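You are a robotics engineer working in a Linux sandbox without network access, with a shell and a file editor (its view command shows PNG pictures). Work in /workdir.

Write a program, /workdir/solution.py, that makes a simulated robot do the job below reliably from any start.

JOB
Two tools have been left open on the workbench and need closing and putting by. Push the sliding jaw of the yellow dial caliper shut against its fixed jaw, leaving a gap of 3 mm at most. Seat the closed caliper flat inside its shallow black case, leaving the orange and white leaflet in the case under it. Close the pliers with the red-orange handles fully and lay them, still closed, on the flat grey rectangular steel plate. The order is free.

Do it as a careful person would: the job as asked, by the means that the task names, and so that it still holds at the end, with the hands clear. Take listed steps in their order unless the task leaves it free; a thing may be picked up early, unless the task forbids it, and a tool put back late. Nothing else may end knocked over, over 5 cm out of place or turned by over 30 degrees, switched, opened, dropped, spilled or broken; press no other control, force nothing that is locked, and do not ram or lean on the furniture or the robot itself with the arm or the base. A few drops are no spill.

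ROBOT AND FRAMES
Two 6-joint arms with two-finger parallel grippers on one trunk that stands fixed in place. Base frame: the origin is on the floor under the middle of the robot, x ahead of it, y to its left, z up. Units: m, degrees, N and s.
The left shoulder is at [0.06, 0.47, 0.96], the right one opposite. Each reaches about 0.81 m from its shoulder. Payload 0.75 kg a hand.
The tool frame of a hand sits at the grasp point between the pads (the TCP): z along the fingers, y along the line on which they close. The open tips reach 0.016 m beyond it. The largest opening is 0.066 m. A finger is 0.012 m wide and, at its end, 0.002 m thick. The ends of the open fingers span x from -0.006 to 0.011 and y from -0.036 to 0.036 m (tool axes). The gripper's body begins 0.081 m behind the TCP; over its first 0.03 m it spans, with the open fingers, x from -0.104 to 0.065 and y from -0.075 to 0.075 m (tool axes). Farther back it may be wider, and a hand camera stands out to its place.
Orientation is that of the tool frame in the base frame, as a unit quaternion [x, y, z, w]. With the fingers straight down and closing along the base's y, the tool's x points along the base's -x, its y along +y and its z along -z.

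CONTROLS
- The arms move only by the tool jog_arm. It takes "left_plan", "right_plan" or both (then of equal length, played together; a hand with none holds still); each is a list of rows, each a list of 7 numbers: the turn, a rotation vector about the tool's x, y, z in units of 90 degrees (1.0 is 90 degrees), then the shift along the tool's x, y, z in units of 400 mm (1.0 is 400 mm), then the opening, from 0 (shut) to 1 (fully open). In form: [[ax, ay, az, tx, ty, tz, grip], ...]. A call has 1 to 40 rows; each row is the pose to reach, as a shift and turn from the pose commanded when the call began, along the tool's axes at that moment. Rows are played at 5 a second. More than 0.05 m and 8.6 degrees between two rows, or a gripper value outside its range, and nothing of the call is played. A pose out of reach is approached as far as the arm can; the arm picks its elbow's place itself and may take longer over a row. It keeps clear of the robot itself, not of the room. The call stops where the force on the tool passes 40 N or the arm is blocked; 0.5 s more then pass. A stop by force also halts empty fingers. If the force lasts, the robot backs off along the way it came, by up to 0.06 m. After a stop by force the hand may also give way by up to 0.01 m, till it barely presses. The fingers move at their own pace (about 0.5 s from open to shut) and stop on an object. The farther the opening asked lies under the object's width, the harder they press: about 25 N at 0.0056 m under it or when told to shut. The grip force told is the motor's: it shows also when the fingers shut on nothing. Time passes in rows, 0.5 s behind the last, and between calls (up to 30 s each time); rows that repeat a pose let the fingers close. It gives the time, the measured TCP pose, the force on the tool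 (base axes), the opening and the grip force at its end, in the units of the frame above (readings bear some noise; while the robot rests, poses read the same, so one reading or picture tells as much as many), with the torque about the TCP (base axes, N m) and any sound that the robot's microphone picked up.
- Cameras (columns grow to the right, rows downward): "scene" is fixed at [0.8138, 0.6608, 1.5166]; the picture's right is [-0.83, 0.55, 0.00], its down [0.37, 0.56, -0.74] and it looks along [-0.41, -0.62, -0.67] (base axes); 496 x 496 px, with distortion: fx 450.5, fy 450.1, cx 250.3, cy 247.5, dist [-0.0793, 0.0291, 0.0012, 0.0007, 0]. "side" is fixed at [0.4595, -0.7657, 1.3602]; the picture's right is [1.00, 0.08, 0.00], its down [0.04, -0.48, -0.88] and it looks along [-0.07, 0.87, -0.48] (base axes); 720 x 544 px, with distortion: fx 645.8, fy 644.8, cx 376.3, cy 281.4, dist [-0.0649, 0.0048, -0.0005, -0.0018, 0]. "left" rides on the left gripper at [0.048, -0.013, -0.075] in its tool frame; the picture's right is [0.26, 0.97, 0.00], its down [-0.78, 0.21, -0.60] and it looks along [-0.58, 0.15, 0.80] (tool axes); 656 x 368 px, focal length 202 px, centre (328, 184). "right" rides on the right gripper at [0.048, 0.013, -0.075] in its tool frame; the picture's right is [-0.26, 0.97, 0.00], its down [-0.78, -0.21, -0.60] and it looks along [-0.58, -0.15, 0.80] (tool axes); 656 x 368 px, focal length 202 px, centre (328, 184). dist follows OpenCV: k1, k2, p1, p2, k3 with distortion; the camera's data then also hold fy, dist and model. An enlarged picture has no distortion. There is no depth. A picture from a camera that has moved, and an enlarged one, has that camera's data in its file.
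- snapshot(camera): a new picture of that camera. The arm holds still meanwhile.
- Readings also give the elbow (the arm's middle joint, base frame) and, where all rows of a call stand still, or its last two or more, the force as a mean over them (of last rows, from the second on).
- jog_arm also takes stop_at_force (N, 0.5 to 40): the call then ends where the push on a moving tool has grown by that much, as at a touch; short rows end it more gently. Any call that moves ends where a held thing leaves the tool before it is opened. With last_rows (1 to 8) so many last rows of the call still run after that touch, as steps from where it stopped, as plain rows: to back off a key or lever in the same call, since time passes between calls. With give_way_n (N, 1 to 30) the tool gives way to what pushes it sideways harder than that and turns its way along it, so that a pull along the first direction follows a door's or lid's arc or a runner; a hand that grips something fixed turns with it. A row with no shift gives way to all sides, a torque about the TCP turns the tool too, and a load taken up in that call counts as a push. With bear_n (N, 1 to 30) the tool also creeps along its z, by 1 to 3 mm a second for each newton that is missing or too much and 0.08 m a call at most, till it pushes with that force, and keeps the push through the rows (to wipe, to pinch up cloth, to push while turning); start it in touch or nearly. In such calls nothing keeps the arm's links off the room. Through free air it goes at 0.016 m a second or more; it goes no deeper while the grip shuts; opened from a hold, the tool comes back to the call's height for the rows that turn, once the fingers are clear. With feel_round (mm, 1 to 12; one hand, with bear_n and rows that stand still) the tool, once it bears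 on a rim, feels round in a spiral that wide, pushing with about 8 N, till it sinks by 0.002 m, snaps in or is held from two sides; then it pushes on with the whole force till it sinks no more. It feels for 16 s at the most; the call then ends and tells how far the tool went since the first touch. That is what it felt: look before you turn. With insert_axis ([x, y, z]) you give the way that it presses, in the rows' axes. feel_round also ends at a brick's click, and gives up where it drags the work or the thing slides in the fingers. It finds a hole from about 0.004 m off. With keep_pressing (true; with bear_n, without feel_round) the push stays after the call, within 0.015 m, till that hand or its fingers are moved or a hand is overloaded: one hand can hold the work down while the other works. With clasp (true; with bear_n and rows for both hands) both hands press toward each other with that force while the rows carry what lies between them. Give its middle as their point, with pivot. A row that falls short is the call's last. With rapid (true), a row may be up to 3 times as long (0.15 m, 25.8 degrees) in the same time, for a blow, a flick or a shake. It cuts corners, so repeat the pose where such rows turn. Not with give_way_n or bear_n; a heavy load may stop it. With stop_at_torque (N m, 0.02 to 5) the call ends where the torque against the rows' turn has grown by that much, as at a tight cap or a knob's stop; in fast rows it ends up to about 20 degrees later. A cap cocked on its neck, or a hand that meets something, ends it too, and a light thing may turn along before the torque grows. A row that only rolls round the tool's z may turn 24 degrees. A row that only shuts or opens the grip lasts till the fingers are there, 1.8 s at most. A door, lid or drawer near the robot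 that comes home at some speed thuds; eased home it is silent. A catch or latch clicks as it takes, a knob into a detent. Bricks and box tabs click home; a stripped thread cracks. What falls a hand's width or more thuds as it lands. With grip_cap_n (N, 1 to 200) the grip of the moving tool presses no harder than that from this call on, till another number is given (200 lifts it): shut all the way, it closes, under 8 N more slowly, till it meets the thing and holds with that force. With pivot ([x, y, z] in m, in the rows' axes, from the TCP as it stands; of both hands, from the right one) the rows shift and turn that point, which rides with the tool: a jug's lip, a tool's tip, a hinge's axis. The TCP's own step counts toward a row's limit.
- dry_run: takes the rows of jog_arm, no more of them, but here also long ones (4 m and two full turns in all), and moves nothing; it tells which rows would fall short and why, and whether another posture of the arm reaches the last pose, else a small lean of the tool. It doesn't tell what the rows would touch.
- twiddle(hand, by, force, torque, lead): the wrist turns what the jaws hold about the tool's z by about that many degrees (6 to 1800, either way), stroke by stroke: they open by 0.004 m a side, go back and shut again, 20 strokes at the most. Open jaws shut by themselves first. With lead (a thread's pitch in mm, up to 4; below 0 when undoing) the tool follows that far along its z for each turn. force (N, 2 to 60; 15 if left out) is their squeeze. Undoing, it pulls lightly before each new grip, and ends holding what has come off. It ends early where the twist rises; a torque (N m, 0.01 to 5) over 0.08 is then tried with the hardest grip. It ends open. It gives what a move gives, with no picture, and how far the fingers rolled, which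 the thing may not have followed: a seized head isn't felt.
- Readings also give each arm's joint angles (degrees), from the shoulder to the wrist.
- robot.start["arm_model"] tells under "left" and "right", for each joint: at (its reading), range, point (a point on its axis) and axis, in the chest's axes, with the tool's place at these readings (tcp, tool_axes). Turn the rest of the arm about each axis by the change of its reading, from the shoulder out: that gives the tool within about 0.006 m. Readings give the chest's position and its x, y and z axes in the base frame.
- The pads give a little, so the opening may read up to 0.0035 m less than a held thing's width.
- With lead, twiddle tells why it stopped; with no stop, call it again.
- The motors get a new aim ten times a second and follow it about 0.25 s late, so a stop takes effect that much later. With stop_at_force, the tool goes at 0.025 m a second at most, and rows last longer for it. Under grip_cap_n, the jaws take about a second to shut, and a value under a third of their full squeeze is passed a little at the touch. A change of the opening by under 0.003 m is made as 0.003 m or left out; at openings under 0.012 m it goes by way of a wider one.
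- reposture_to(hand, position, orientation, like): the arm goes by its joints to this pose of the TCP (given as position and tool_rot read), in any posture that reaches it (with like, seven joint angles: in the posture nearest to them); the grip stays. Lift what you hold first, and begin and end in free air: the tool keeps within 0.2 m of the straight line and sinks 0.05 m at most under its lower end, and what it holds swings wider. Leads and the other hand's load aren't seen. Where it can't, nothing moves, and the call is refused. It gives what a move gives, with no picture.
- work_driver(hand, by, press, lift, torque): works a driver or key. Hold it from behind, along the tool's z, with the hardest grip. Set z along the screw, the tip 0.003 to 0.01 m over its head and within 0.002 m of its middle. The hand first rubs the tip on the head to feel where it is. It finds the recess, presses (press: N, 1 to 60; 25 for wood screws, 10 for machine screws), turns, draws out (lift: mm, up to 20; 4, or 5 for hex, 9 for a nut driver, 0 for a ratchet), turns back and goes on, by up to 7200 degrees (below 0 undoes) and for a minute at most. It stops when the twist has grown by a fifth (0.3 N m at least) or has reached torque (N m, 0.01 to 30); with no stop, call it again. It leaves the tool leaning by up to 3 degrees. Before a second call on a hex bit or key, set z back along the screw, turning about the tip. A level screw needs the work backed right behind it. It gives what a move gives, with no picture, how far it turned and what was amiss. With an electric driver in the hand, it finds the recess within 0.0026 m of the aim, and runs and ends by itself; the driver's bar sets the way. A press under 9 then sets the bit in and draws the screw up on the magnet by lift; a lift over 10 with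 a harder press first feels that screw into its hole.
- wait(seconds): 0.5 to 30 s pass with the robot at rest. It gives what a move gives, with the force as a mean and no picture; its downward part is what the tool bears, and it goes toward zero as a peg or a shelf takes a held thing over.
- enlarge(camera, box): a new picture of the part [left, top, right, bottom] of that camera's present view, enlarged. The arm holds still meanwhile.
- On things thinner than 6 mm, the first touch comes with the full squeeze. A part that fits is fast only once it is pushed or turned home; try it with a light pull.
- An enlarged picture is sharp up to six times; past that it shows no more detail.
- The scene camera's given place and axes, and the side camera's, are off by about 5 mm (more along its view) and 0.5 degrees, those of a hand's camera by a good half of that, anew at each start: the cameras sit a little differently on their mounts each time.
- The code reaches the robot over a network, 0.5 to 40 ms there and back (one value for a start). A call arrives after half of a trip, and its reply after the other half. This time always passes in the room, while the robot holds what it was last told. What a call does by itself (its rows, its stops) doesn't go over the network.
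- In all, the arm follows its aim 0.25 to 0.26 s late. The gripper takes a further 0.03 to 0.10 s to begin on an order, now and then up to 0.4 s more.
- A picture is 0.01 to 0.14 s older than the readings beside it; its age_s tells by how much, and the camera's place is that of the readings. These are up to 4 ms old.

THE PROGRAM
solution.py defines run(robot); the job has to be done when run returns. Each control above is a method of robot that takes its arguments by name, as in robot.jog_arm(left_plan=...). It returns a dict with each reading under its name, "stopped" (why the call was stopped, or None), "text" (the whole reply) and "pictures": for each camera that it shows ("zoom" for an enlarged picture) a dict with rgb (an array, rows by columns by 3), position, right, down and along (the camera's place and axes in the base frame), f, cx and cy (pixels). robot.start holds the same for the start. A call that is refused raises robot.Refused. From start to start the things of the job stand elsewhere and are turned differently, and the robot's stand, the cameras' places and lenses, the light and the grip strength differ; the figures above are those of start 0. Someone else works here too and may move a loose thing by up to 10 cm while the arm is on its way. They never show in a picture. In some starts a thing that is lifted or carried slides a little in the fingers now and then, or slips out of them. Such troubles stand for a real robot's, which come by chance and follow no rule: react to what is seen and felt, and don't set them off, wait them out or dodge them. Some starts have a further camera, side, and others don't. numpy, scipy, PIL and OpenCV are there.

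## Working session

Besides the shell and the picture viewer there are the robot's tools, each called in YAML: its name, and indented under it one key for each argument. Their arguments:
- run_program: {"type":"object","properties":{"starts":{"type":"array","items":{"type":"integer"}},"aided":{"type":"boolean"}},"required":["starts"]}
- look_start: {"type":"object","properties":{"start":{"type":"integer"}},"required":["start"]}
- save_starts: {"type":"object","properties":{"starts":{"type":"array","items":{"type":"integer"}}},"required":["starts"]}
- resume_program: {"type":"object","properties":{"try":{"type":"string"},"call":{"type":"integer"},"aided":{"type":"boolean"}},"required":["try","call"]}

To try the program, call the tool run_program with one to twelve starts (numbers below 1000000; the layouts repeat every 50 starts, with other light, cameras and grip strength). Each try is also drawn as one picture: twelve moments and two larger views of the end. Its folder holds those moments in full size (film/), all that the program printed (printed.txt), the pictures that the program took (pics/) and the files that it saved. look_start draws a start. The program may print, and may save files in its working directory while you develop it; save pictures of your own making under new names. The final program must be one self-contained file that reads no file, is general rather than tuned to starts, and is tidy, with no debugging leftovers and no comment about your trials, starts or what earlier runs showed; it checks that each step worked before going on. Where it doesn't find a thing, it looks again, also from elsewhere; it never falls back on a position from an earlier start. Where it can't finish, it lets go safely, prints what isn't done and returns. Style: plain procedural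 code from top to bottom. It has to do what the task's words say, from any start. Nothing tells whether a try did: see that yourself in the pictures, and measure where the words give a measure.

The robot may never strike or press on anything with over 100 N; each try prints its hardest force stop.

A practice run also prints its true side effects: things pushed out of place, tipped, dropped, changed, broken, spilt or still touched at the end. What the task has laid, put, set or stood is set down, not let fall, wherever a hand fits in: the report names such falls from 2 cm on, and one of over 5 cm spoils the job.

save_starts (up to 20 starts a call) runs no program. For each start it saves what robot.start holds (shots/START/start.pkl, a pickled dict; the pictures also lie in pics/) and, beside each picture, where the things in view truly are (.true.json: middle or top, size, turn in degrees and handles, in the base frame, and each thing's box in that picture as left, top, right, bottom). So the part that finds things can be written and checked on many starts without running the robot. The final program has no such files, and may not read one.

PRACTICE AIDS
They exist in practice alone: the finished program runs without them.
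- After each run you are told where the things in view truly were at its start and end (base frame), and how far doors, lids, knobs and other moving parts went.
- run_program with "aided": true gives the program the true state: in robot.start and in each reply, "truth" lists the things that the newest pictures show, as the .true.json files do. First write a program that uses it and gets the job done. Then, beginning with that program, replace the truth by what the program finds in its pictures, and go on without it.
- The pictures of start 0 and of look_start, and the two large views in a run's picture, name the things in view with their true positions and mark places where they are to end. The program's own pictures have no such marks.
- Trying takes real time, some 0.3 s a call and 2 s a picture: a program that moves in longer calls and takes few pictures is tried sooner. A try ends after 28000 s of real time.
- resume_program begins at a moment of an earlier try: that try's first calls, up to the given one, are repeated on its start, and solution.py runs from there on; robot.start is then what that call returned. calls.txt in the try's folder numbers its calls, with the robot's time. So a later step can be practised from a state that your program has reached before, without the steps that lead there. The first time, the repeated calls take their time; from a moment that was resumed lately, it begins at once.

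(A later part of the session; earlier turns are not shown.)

View /workdir/v/a.png

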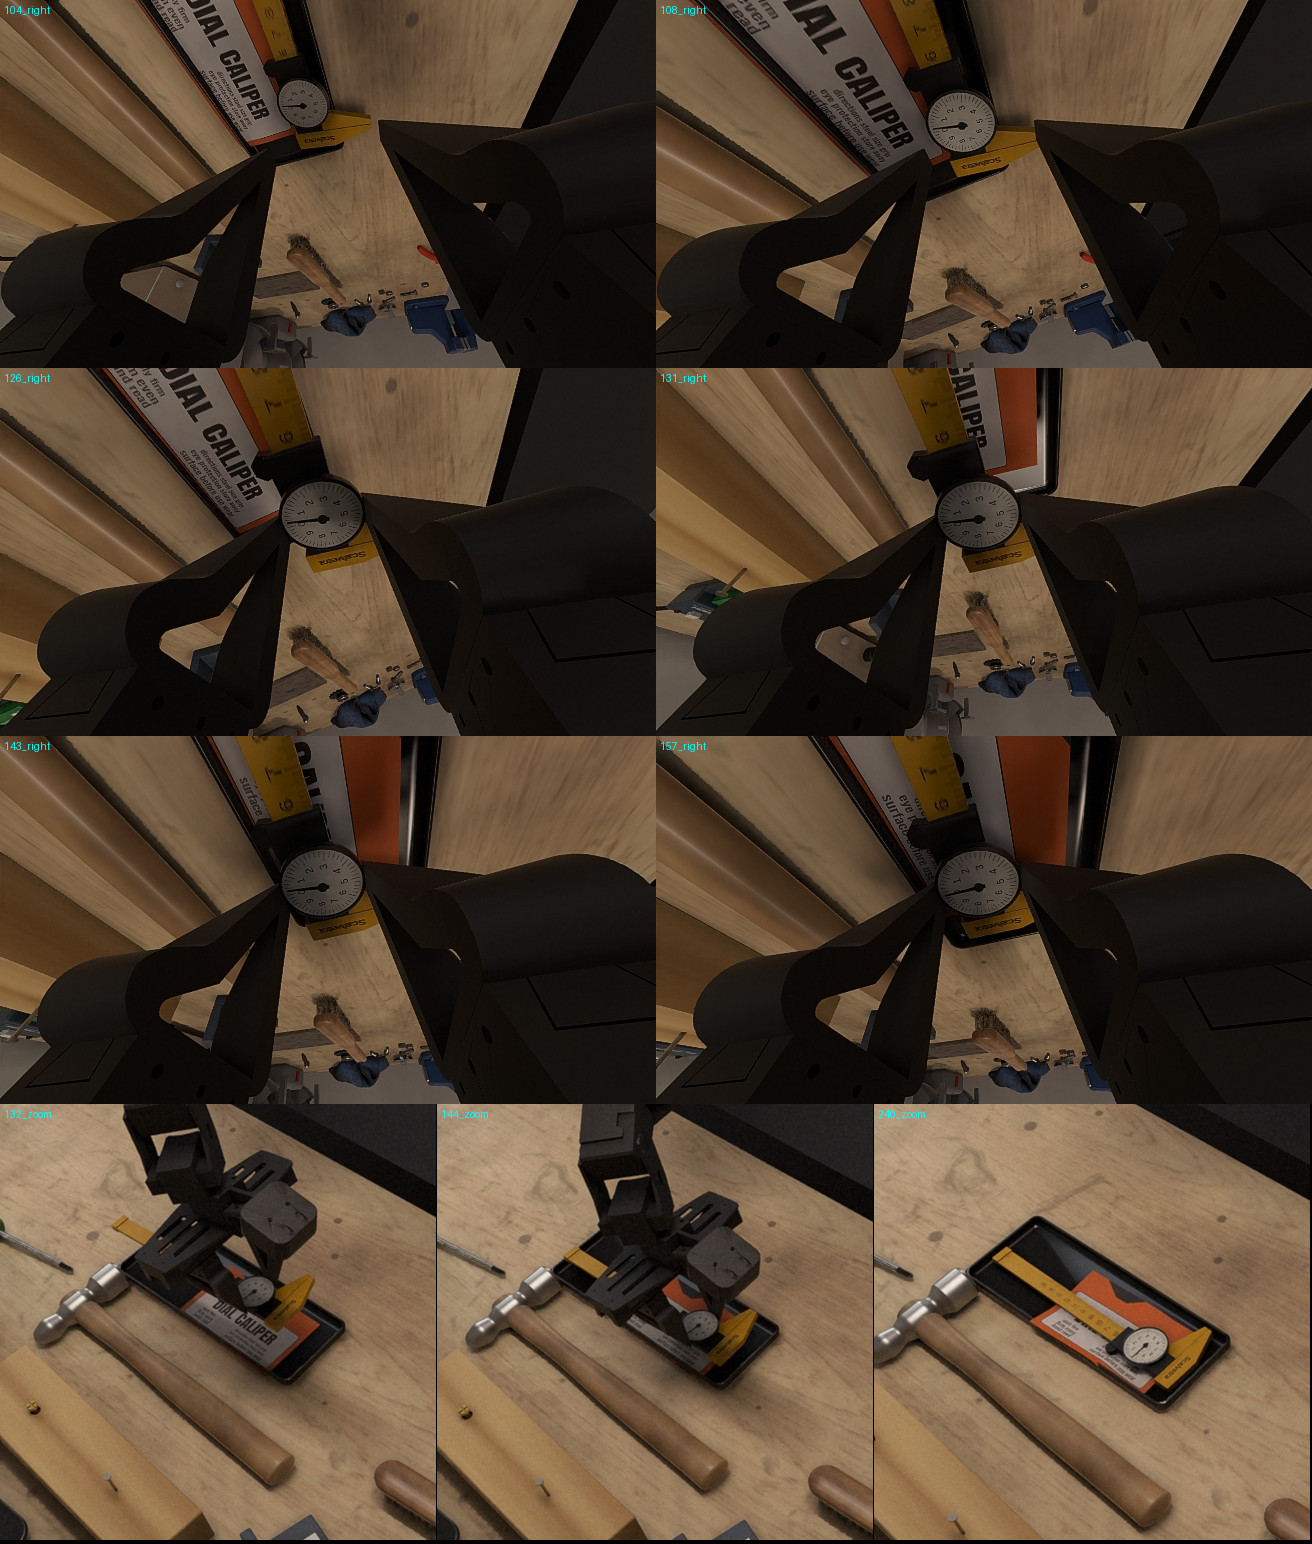

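```bash
cd /workdir && python - <<'EOF'
import glob, os
from PIL import Image, ImageDraw
runs=sorted(glob.glob('runs/019_start*'))
S=260
im=Image.new('RGB',(5*S,4*S))
for k,r in enumerate(runs):
    ps=sorted(os.path.basename(p)[:-4] for p in glob.glob(r+'/pics/*.png'))
    seq=[p for p in ps if int(p[:3])>47]
    print(r[-2:],' '.join(p[:3]+p[4] for p in seq))
    z=[p for p in ps if p.endswith('zoom')]
    for row,n in enumerate((z[-3],z[-1])):
        p=Image.open(f'{r}/pics/{n}.png').convert('RGB'); p.thumbnail((S,S)); ImageDraw.Draw(p).text((4,4),r[-2:],fill=(0,255,255))
        im.paste(p,((k%5)*S,(k//5*2+row)*S))
im.save('v/ends.png')
d='runs/019_start43/pics/'
im=Image.new('RGB',(1312,368+436))
for k,n in enumerate(['082_right','086_right']):
    p=Image.open(d+n+'.png').convert('RGB'); ImageDraw.Draw(p).text((4,4),n,fill=(0,255,255)); im.paste(p,(k*656,0))
for k,n in enumerate(['087_zoom','099_zoom','100_zoom']):
    p=Image.open(d+n+'.png').convert('RGB'); p.thumbnail((436,436)); ImageDraw.Draw(p).text((4,4),n,fill=(0,255,255)); im.paste(p,(k*437,368))
im.save('v/a.png')
EOF
sed -n 68,88p runs/019_start43/calls.txt; cat runs/019_start43/printed.txt; cat runs/019_start43/pics/086_right.json | head -c 600
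```

```text
40 048z 049z 050z 054r 058r 059z 063z 064z 065z 066z 070r 074r 096r 100r 105r 106z 113r 114z 124r 125z 137r 141r 148r 151z 152z 153z 154z 156z 157z 161l 164l 178l 181l 182z 190l 191z 199l 200z 215l 222l 226z 227z 228z 229z 230z 231z
41 048z 049z 050z 055r 058r 078r 083r 084z 093r 094z 103r 104z 115r 122r 126z 127z 128z 129z 131z 132z 136l 139l 152l 157l 158z 166l 167z 174l 175z 192l 198l 202z 203z 204z 205z 206z 207z
42 048z 049z 050z 052z 056r 059r 084r 088r 089z 093r 094z 101r 102z 117r 123r 128z 129z 130z 131z 133z 134z 138l 141l 155l 159l 160z 168l 169z 177l 178z 188l 195l 198z 199z 200z 201z 205r 208r 213z 214z 215z 216z 217z 218z
43 049z 050z 051z 052z 056r 060r 082r 086r 087z 097z 098z 099z 100z 104r 105z 108r 109z 126r 127z 131r 132z 143r 144z 157r 163r 167z 168z 169z 170z 172z 173z 176l 180l 193l 196l 197z 206l 207z 215l 216z 228l 234l 237z 238z 239z 240z 242z 243z
44 048z 049z 050z 054r 058r 081r 086r 087z 096r 097z 105r 106z 118r 122r 128r 132z 133z 134z 135z 136z 137z 141l 145l 159l 165l 183l 188l 189z 197l 198z 206l 207z 219l 226l 229z 230z 231z 232z 233z 235z
45 048z 049z 050z 055r 058r 079r 083r 084z 090r 091z 099r 100z 111r 117r 121z 122z 123z 124z 126z 127z 131l 134l 149l 153l 154z 162l 163z 171l 172z 185l 190l 195z 196z 197z 198z 199z 200z
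46 048z 049z 050z 054r 058r 081r 085r 090r 091z 098r 099z 106r 107z 120r 127r 131z 132z 133z 134z 136z 139l 144r 146z 147z 151l 155l 168l 171l 172z 180l 181z 189l 190z 205l 210l 214z 215z 216z 217z 218z 221l 226r 228z 229z 232l 237r 239z
47 048z 049z 050z 055r 058r 059z 063z 064z 065z 066z 071r 074r 094r 098r 101r 102z 111r 112z 120r 121z 133r 137r 144r 147z 148z 149z 150z 152z 153z 157l 160l 174l 177l 178z 186l 187z 195l 196z 210l 215l 220z 221z 222z 223z 224z 225z
48 048z 049z 050z 054r 058r 079r 082r 087r 088z 094r 095z 105r 106z 117r 121r 128r 132z 133z 134z 135z 136z 137z 142l 145l 159l 165l 183l 187l 188z 196l 197z 203l 204z 222l 229l 233z 234z 235z 236z 237z 238z
49 048z 049z 050z 054r 058r 079r 084r 085z 093r 094z 102r 103z 116r 122r 127z 128z 129z 130z 131z 132z 137l 140l 154l 160l 179l 183l 184z 191l 192z 200l 201z 215l 221l 222z 226z 227z 228z 229z 231z 232z
68 84.9 s wait
69 84.9 s snapshot
70 87.8 s jog_arm
71 88.9 s wait
72 88.9 s snapshot
73 89.3 s enlarge
74 90.5 s jog_arm
75 91.7 s jog_arm
76 92.9 s jog_arm
77 94.7 s jog_arm
78 95.4 s jog_arm
79 97.5 s jog_arm
80 100.1 s jog_arm
81 100.1 s enlarge
82 100.2 s enlarge
83 101.0 s enlarge
84 104.9 s enlarge
85 107.9 s jog_arm
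86 108.9 s wait
87 109.0 s snapshot
88 109.4 s enlarge
Done with the caliper: shut and in the case.
Done with the pliers: shut and on the plate.
{"position": [0.2744, -0.2041, 1.0172], "right": [-0.8934, 0.4385, 0.0972], "down": [0.3695, 0.5945, 0.7142], "along": [0.2554, 0.6739, -0.6932], "f": 202.2, "cx": 328.0, "cy": 184.0, "age_s": 0.055}
```

View /workdir/v/a.png

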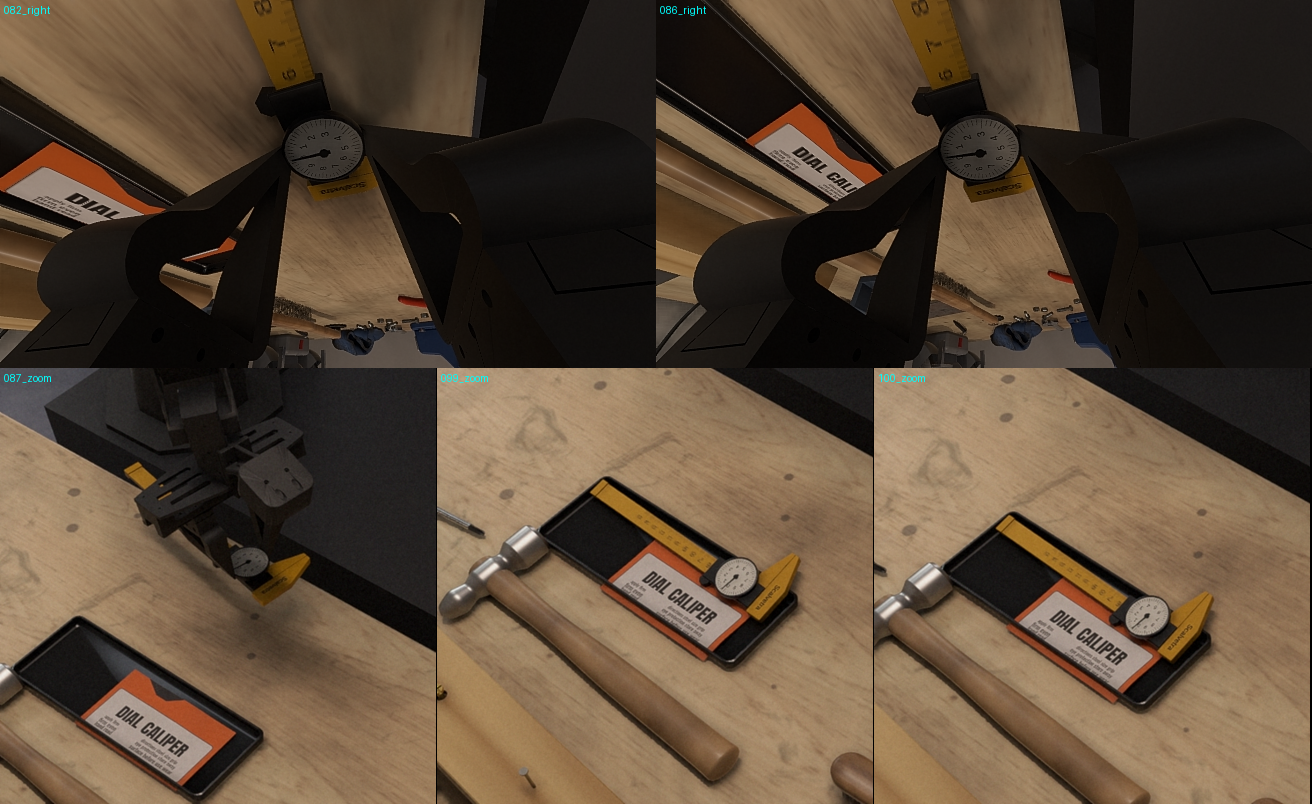

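View /workdir/v/ends.png

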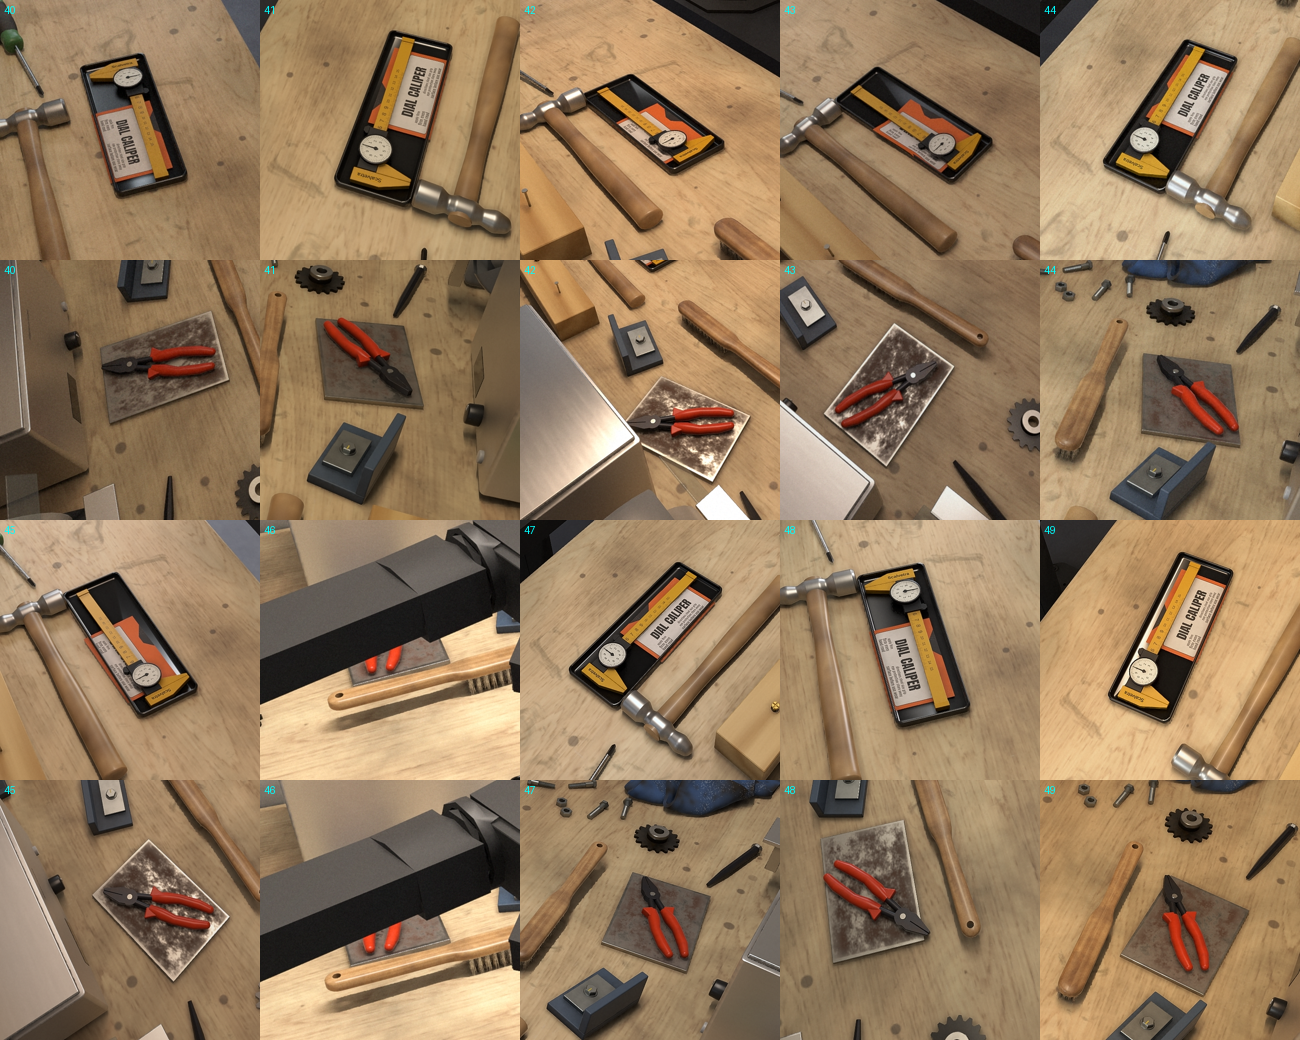

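```bash
cd /workdir && python - <<'EOF'
import glob, os
from PIL import Image, ImageDraw
for r in sorted(glob.glob('runs/018_start*')):
    ps=sorted(os.path.basename(p)[:-4] for p in glob.glob(r+'/pics/*.png'))
    print(r[-3:],' '.join(p[:3]+p[4] for p in ps if int(p[:3])>47))
im=Image.new('RGB',(1312,368+328))
for k,n in enumerate(['127_right','210_left']):
    p=Image.open(f'runs/019_start46/pics/{n}.png').convert('RGB'); ImageDraw.Draw(p).text((4,4),'46 '+n,fill=(0,255,255)); im.paste(p,(k*656,0))
for k,(s,n) in enumerate([(40,'048_zoom'),(40,'063_zoom'),(47,'050_zoom'),(47,'066_zoom')]):
    if s==40: n={'048_zoom':'050_zoom','063_zoom':'066_zoom'}[n]
    p=Image.open(f'runs/019_start{s}/pics/{n}.png').convert('RGB'); p.thumbnail((328,328)); ImageDraw.Draw(p).text((4,4),f'{s} {n}',fill=(0,255,255)); im.paste(p,(k*328,368))
im.save('v/a.png')
EOF
cmp solution.py runs/019_start49/solution.py && echo same-file
```

```text
107 048z 049z 050z 054r 058r 083r 086r 091r 092z 099r 100z 101z 102z 103z 114r 115z 127r 134r 138z 139z 140z 141z 143z 144z 148l 151l 165l 171l 188l 192l 193z 200l 201z 209l 210z 224l 232l 236z 237z 238z 240z 241z 242z
117 050z 051z 052z 053z 057r 061r 082r 085r 086z 095r 096z 104r 105z 118r 124r 129z 130z 131z 132z 133z 134z 140l 143l 157l 164l 183l 187l 188z 197l 198z 199z 200z 201z 208l 209z 221l 222z 228l 229z 233z 234z 235z 237z 238z 239z
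124 049z 050z 051z 053z 057r 060r 085r 089r 090z 096r 097z 105r 106z 123r 129r 134z 135z 136z 137z 138z 139z 144l 147l 161l 166l 167z 175l 176z 183l 184z 197l 203l 207z 208z 209z 210z 212z 213z
136 048z 049z 050z 054r 058r 083r 086r 091r 092z 098r 099z 108r 109z 125r 131r 134z 135z 136z 138z 139z 140z 145l 148l 162l 168l 187l 190l 191z 199l 200z 207l 208z 209z 211z 212z 227l 232l 233z 238z 239z 240z 241z 242z 243z
168 048z 049z 050z 054r 058r 080r 084r 085z 092r 093z 101r 102z 114r 120r 121z 124z 125z 126z 127z 129z 130z 134l 137l 151l 155l 156z 164l 165z 166z 167z 168z 174l 175z 188l 194l 199z 200z 201z 202z 203z 204z
233 048z 049z 050z 054r 058r 080r 084r 085z 091r 092z 100r 101z 113r 120r 124z 125z 126z 127z 129z 130z 134l 137l 152l 157l 174l 177l 178z 187l 188z 195l 196z 210l 211z 218l 221z 222z 223z 224z 225z 227z
same-file
```

View /workdir/v/a.png

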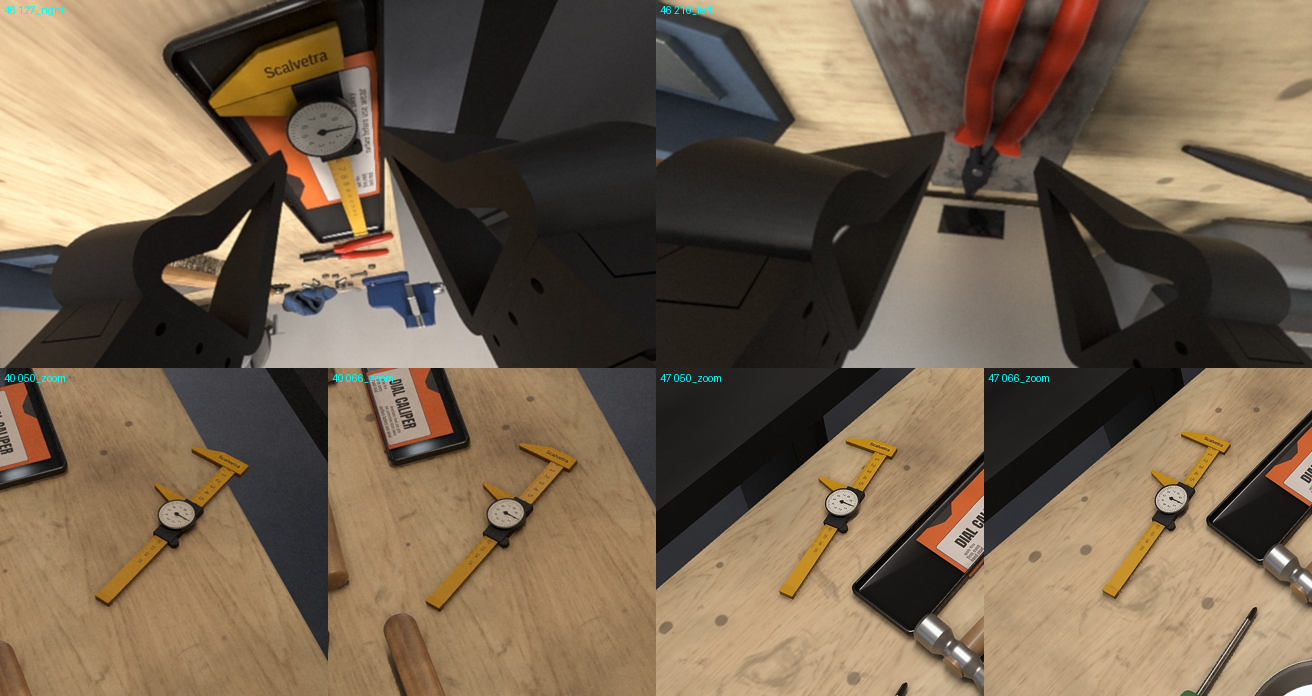

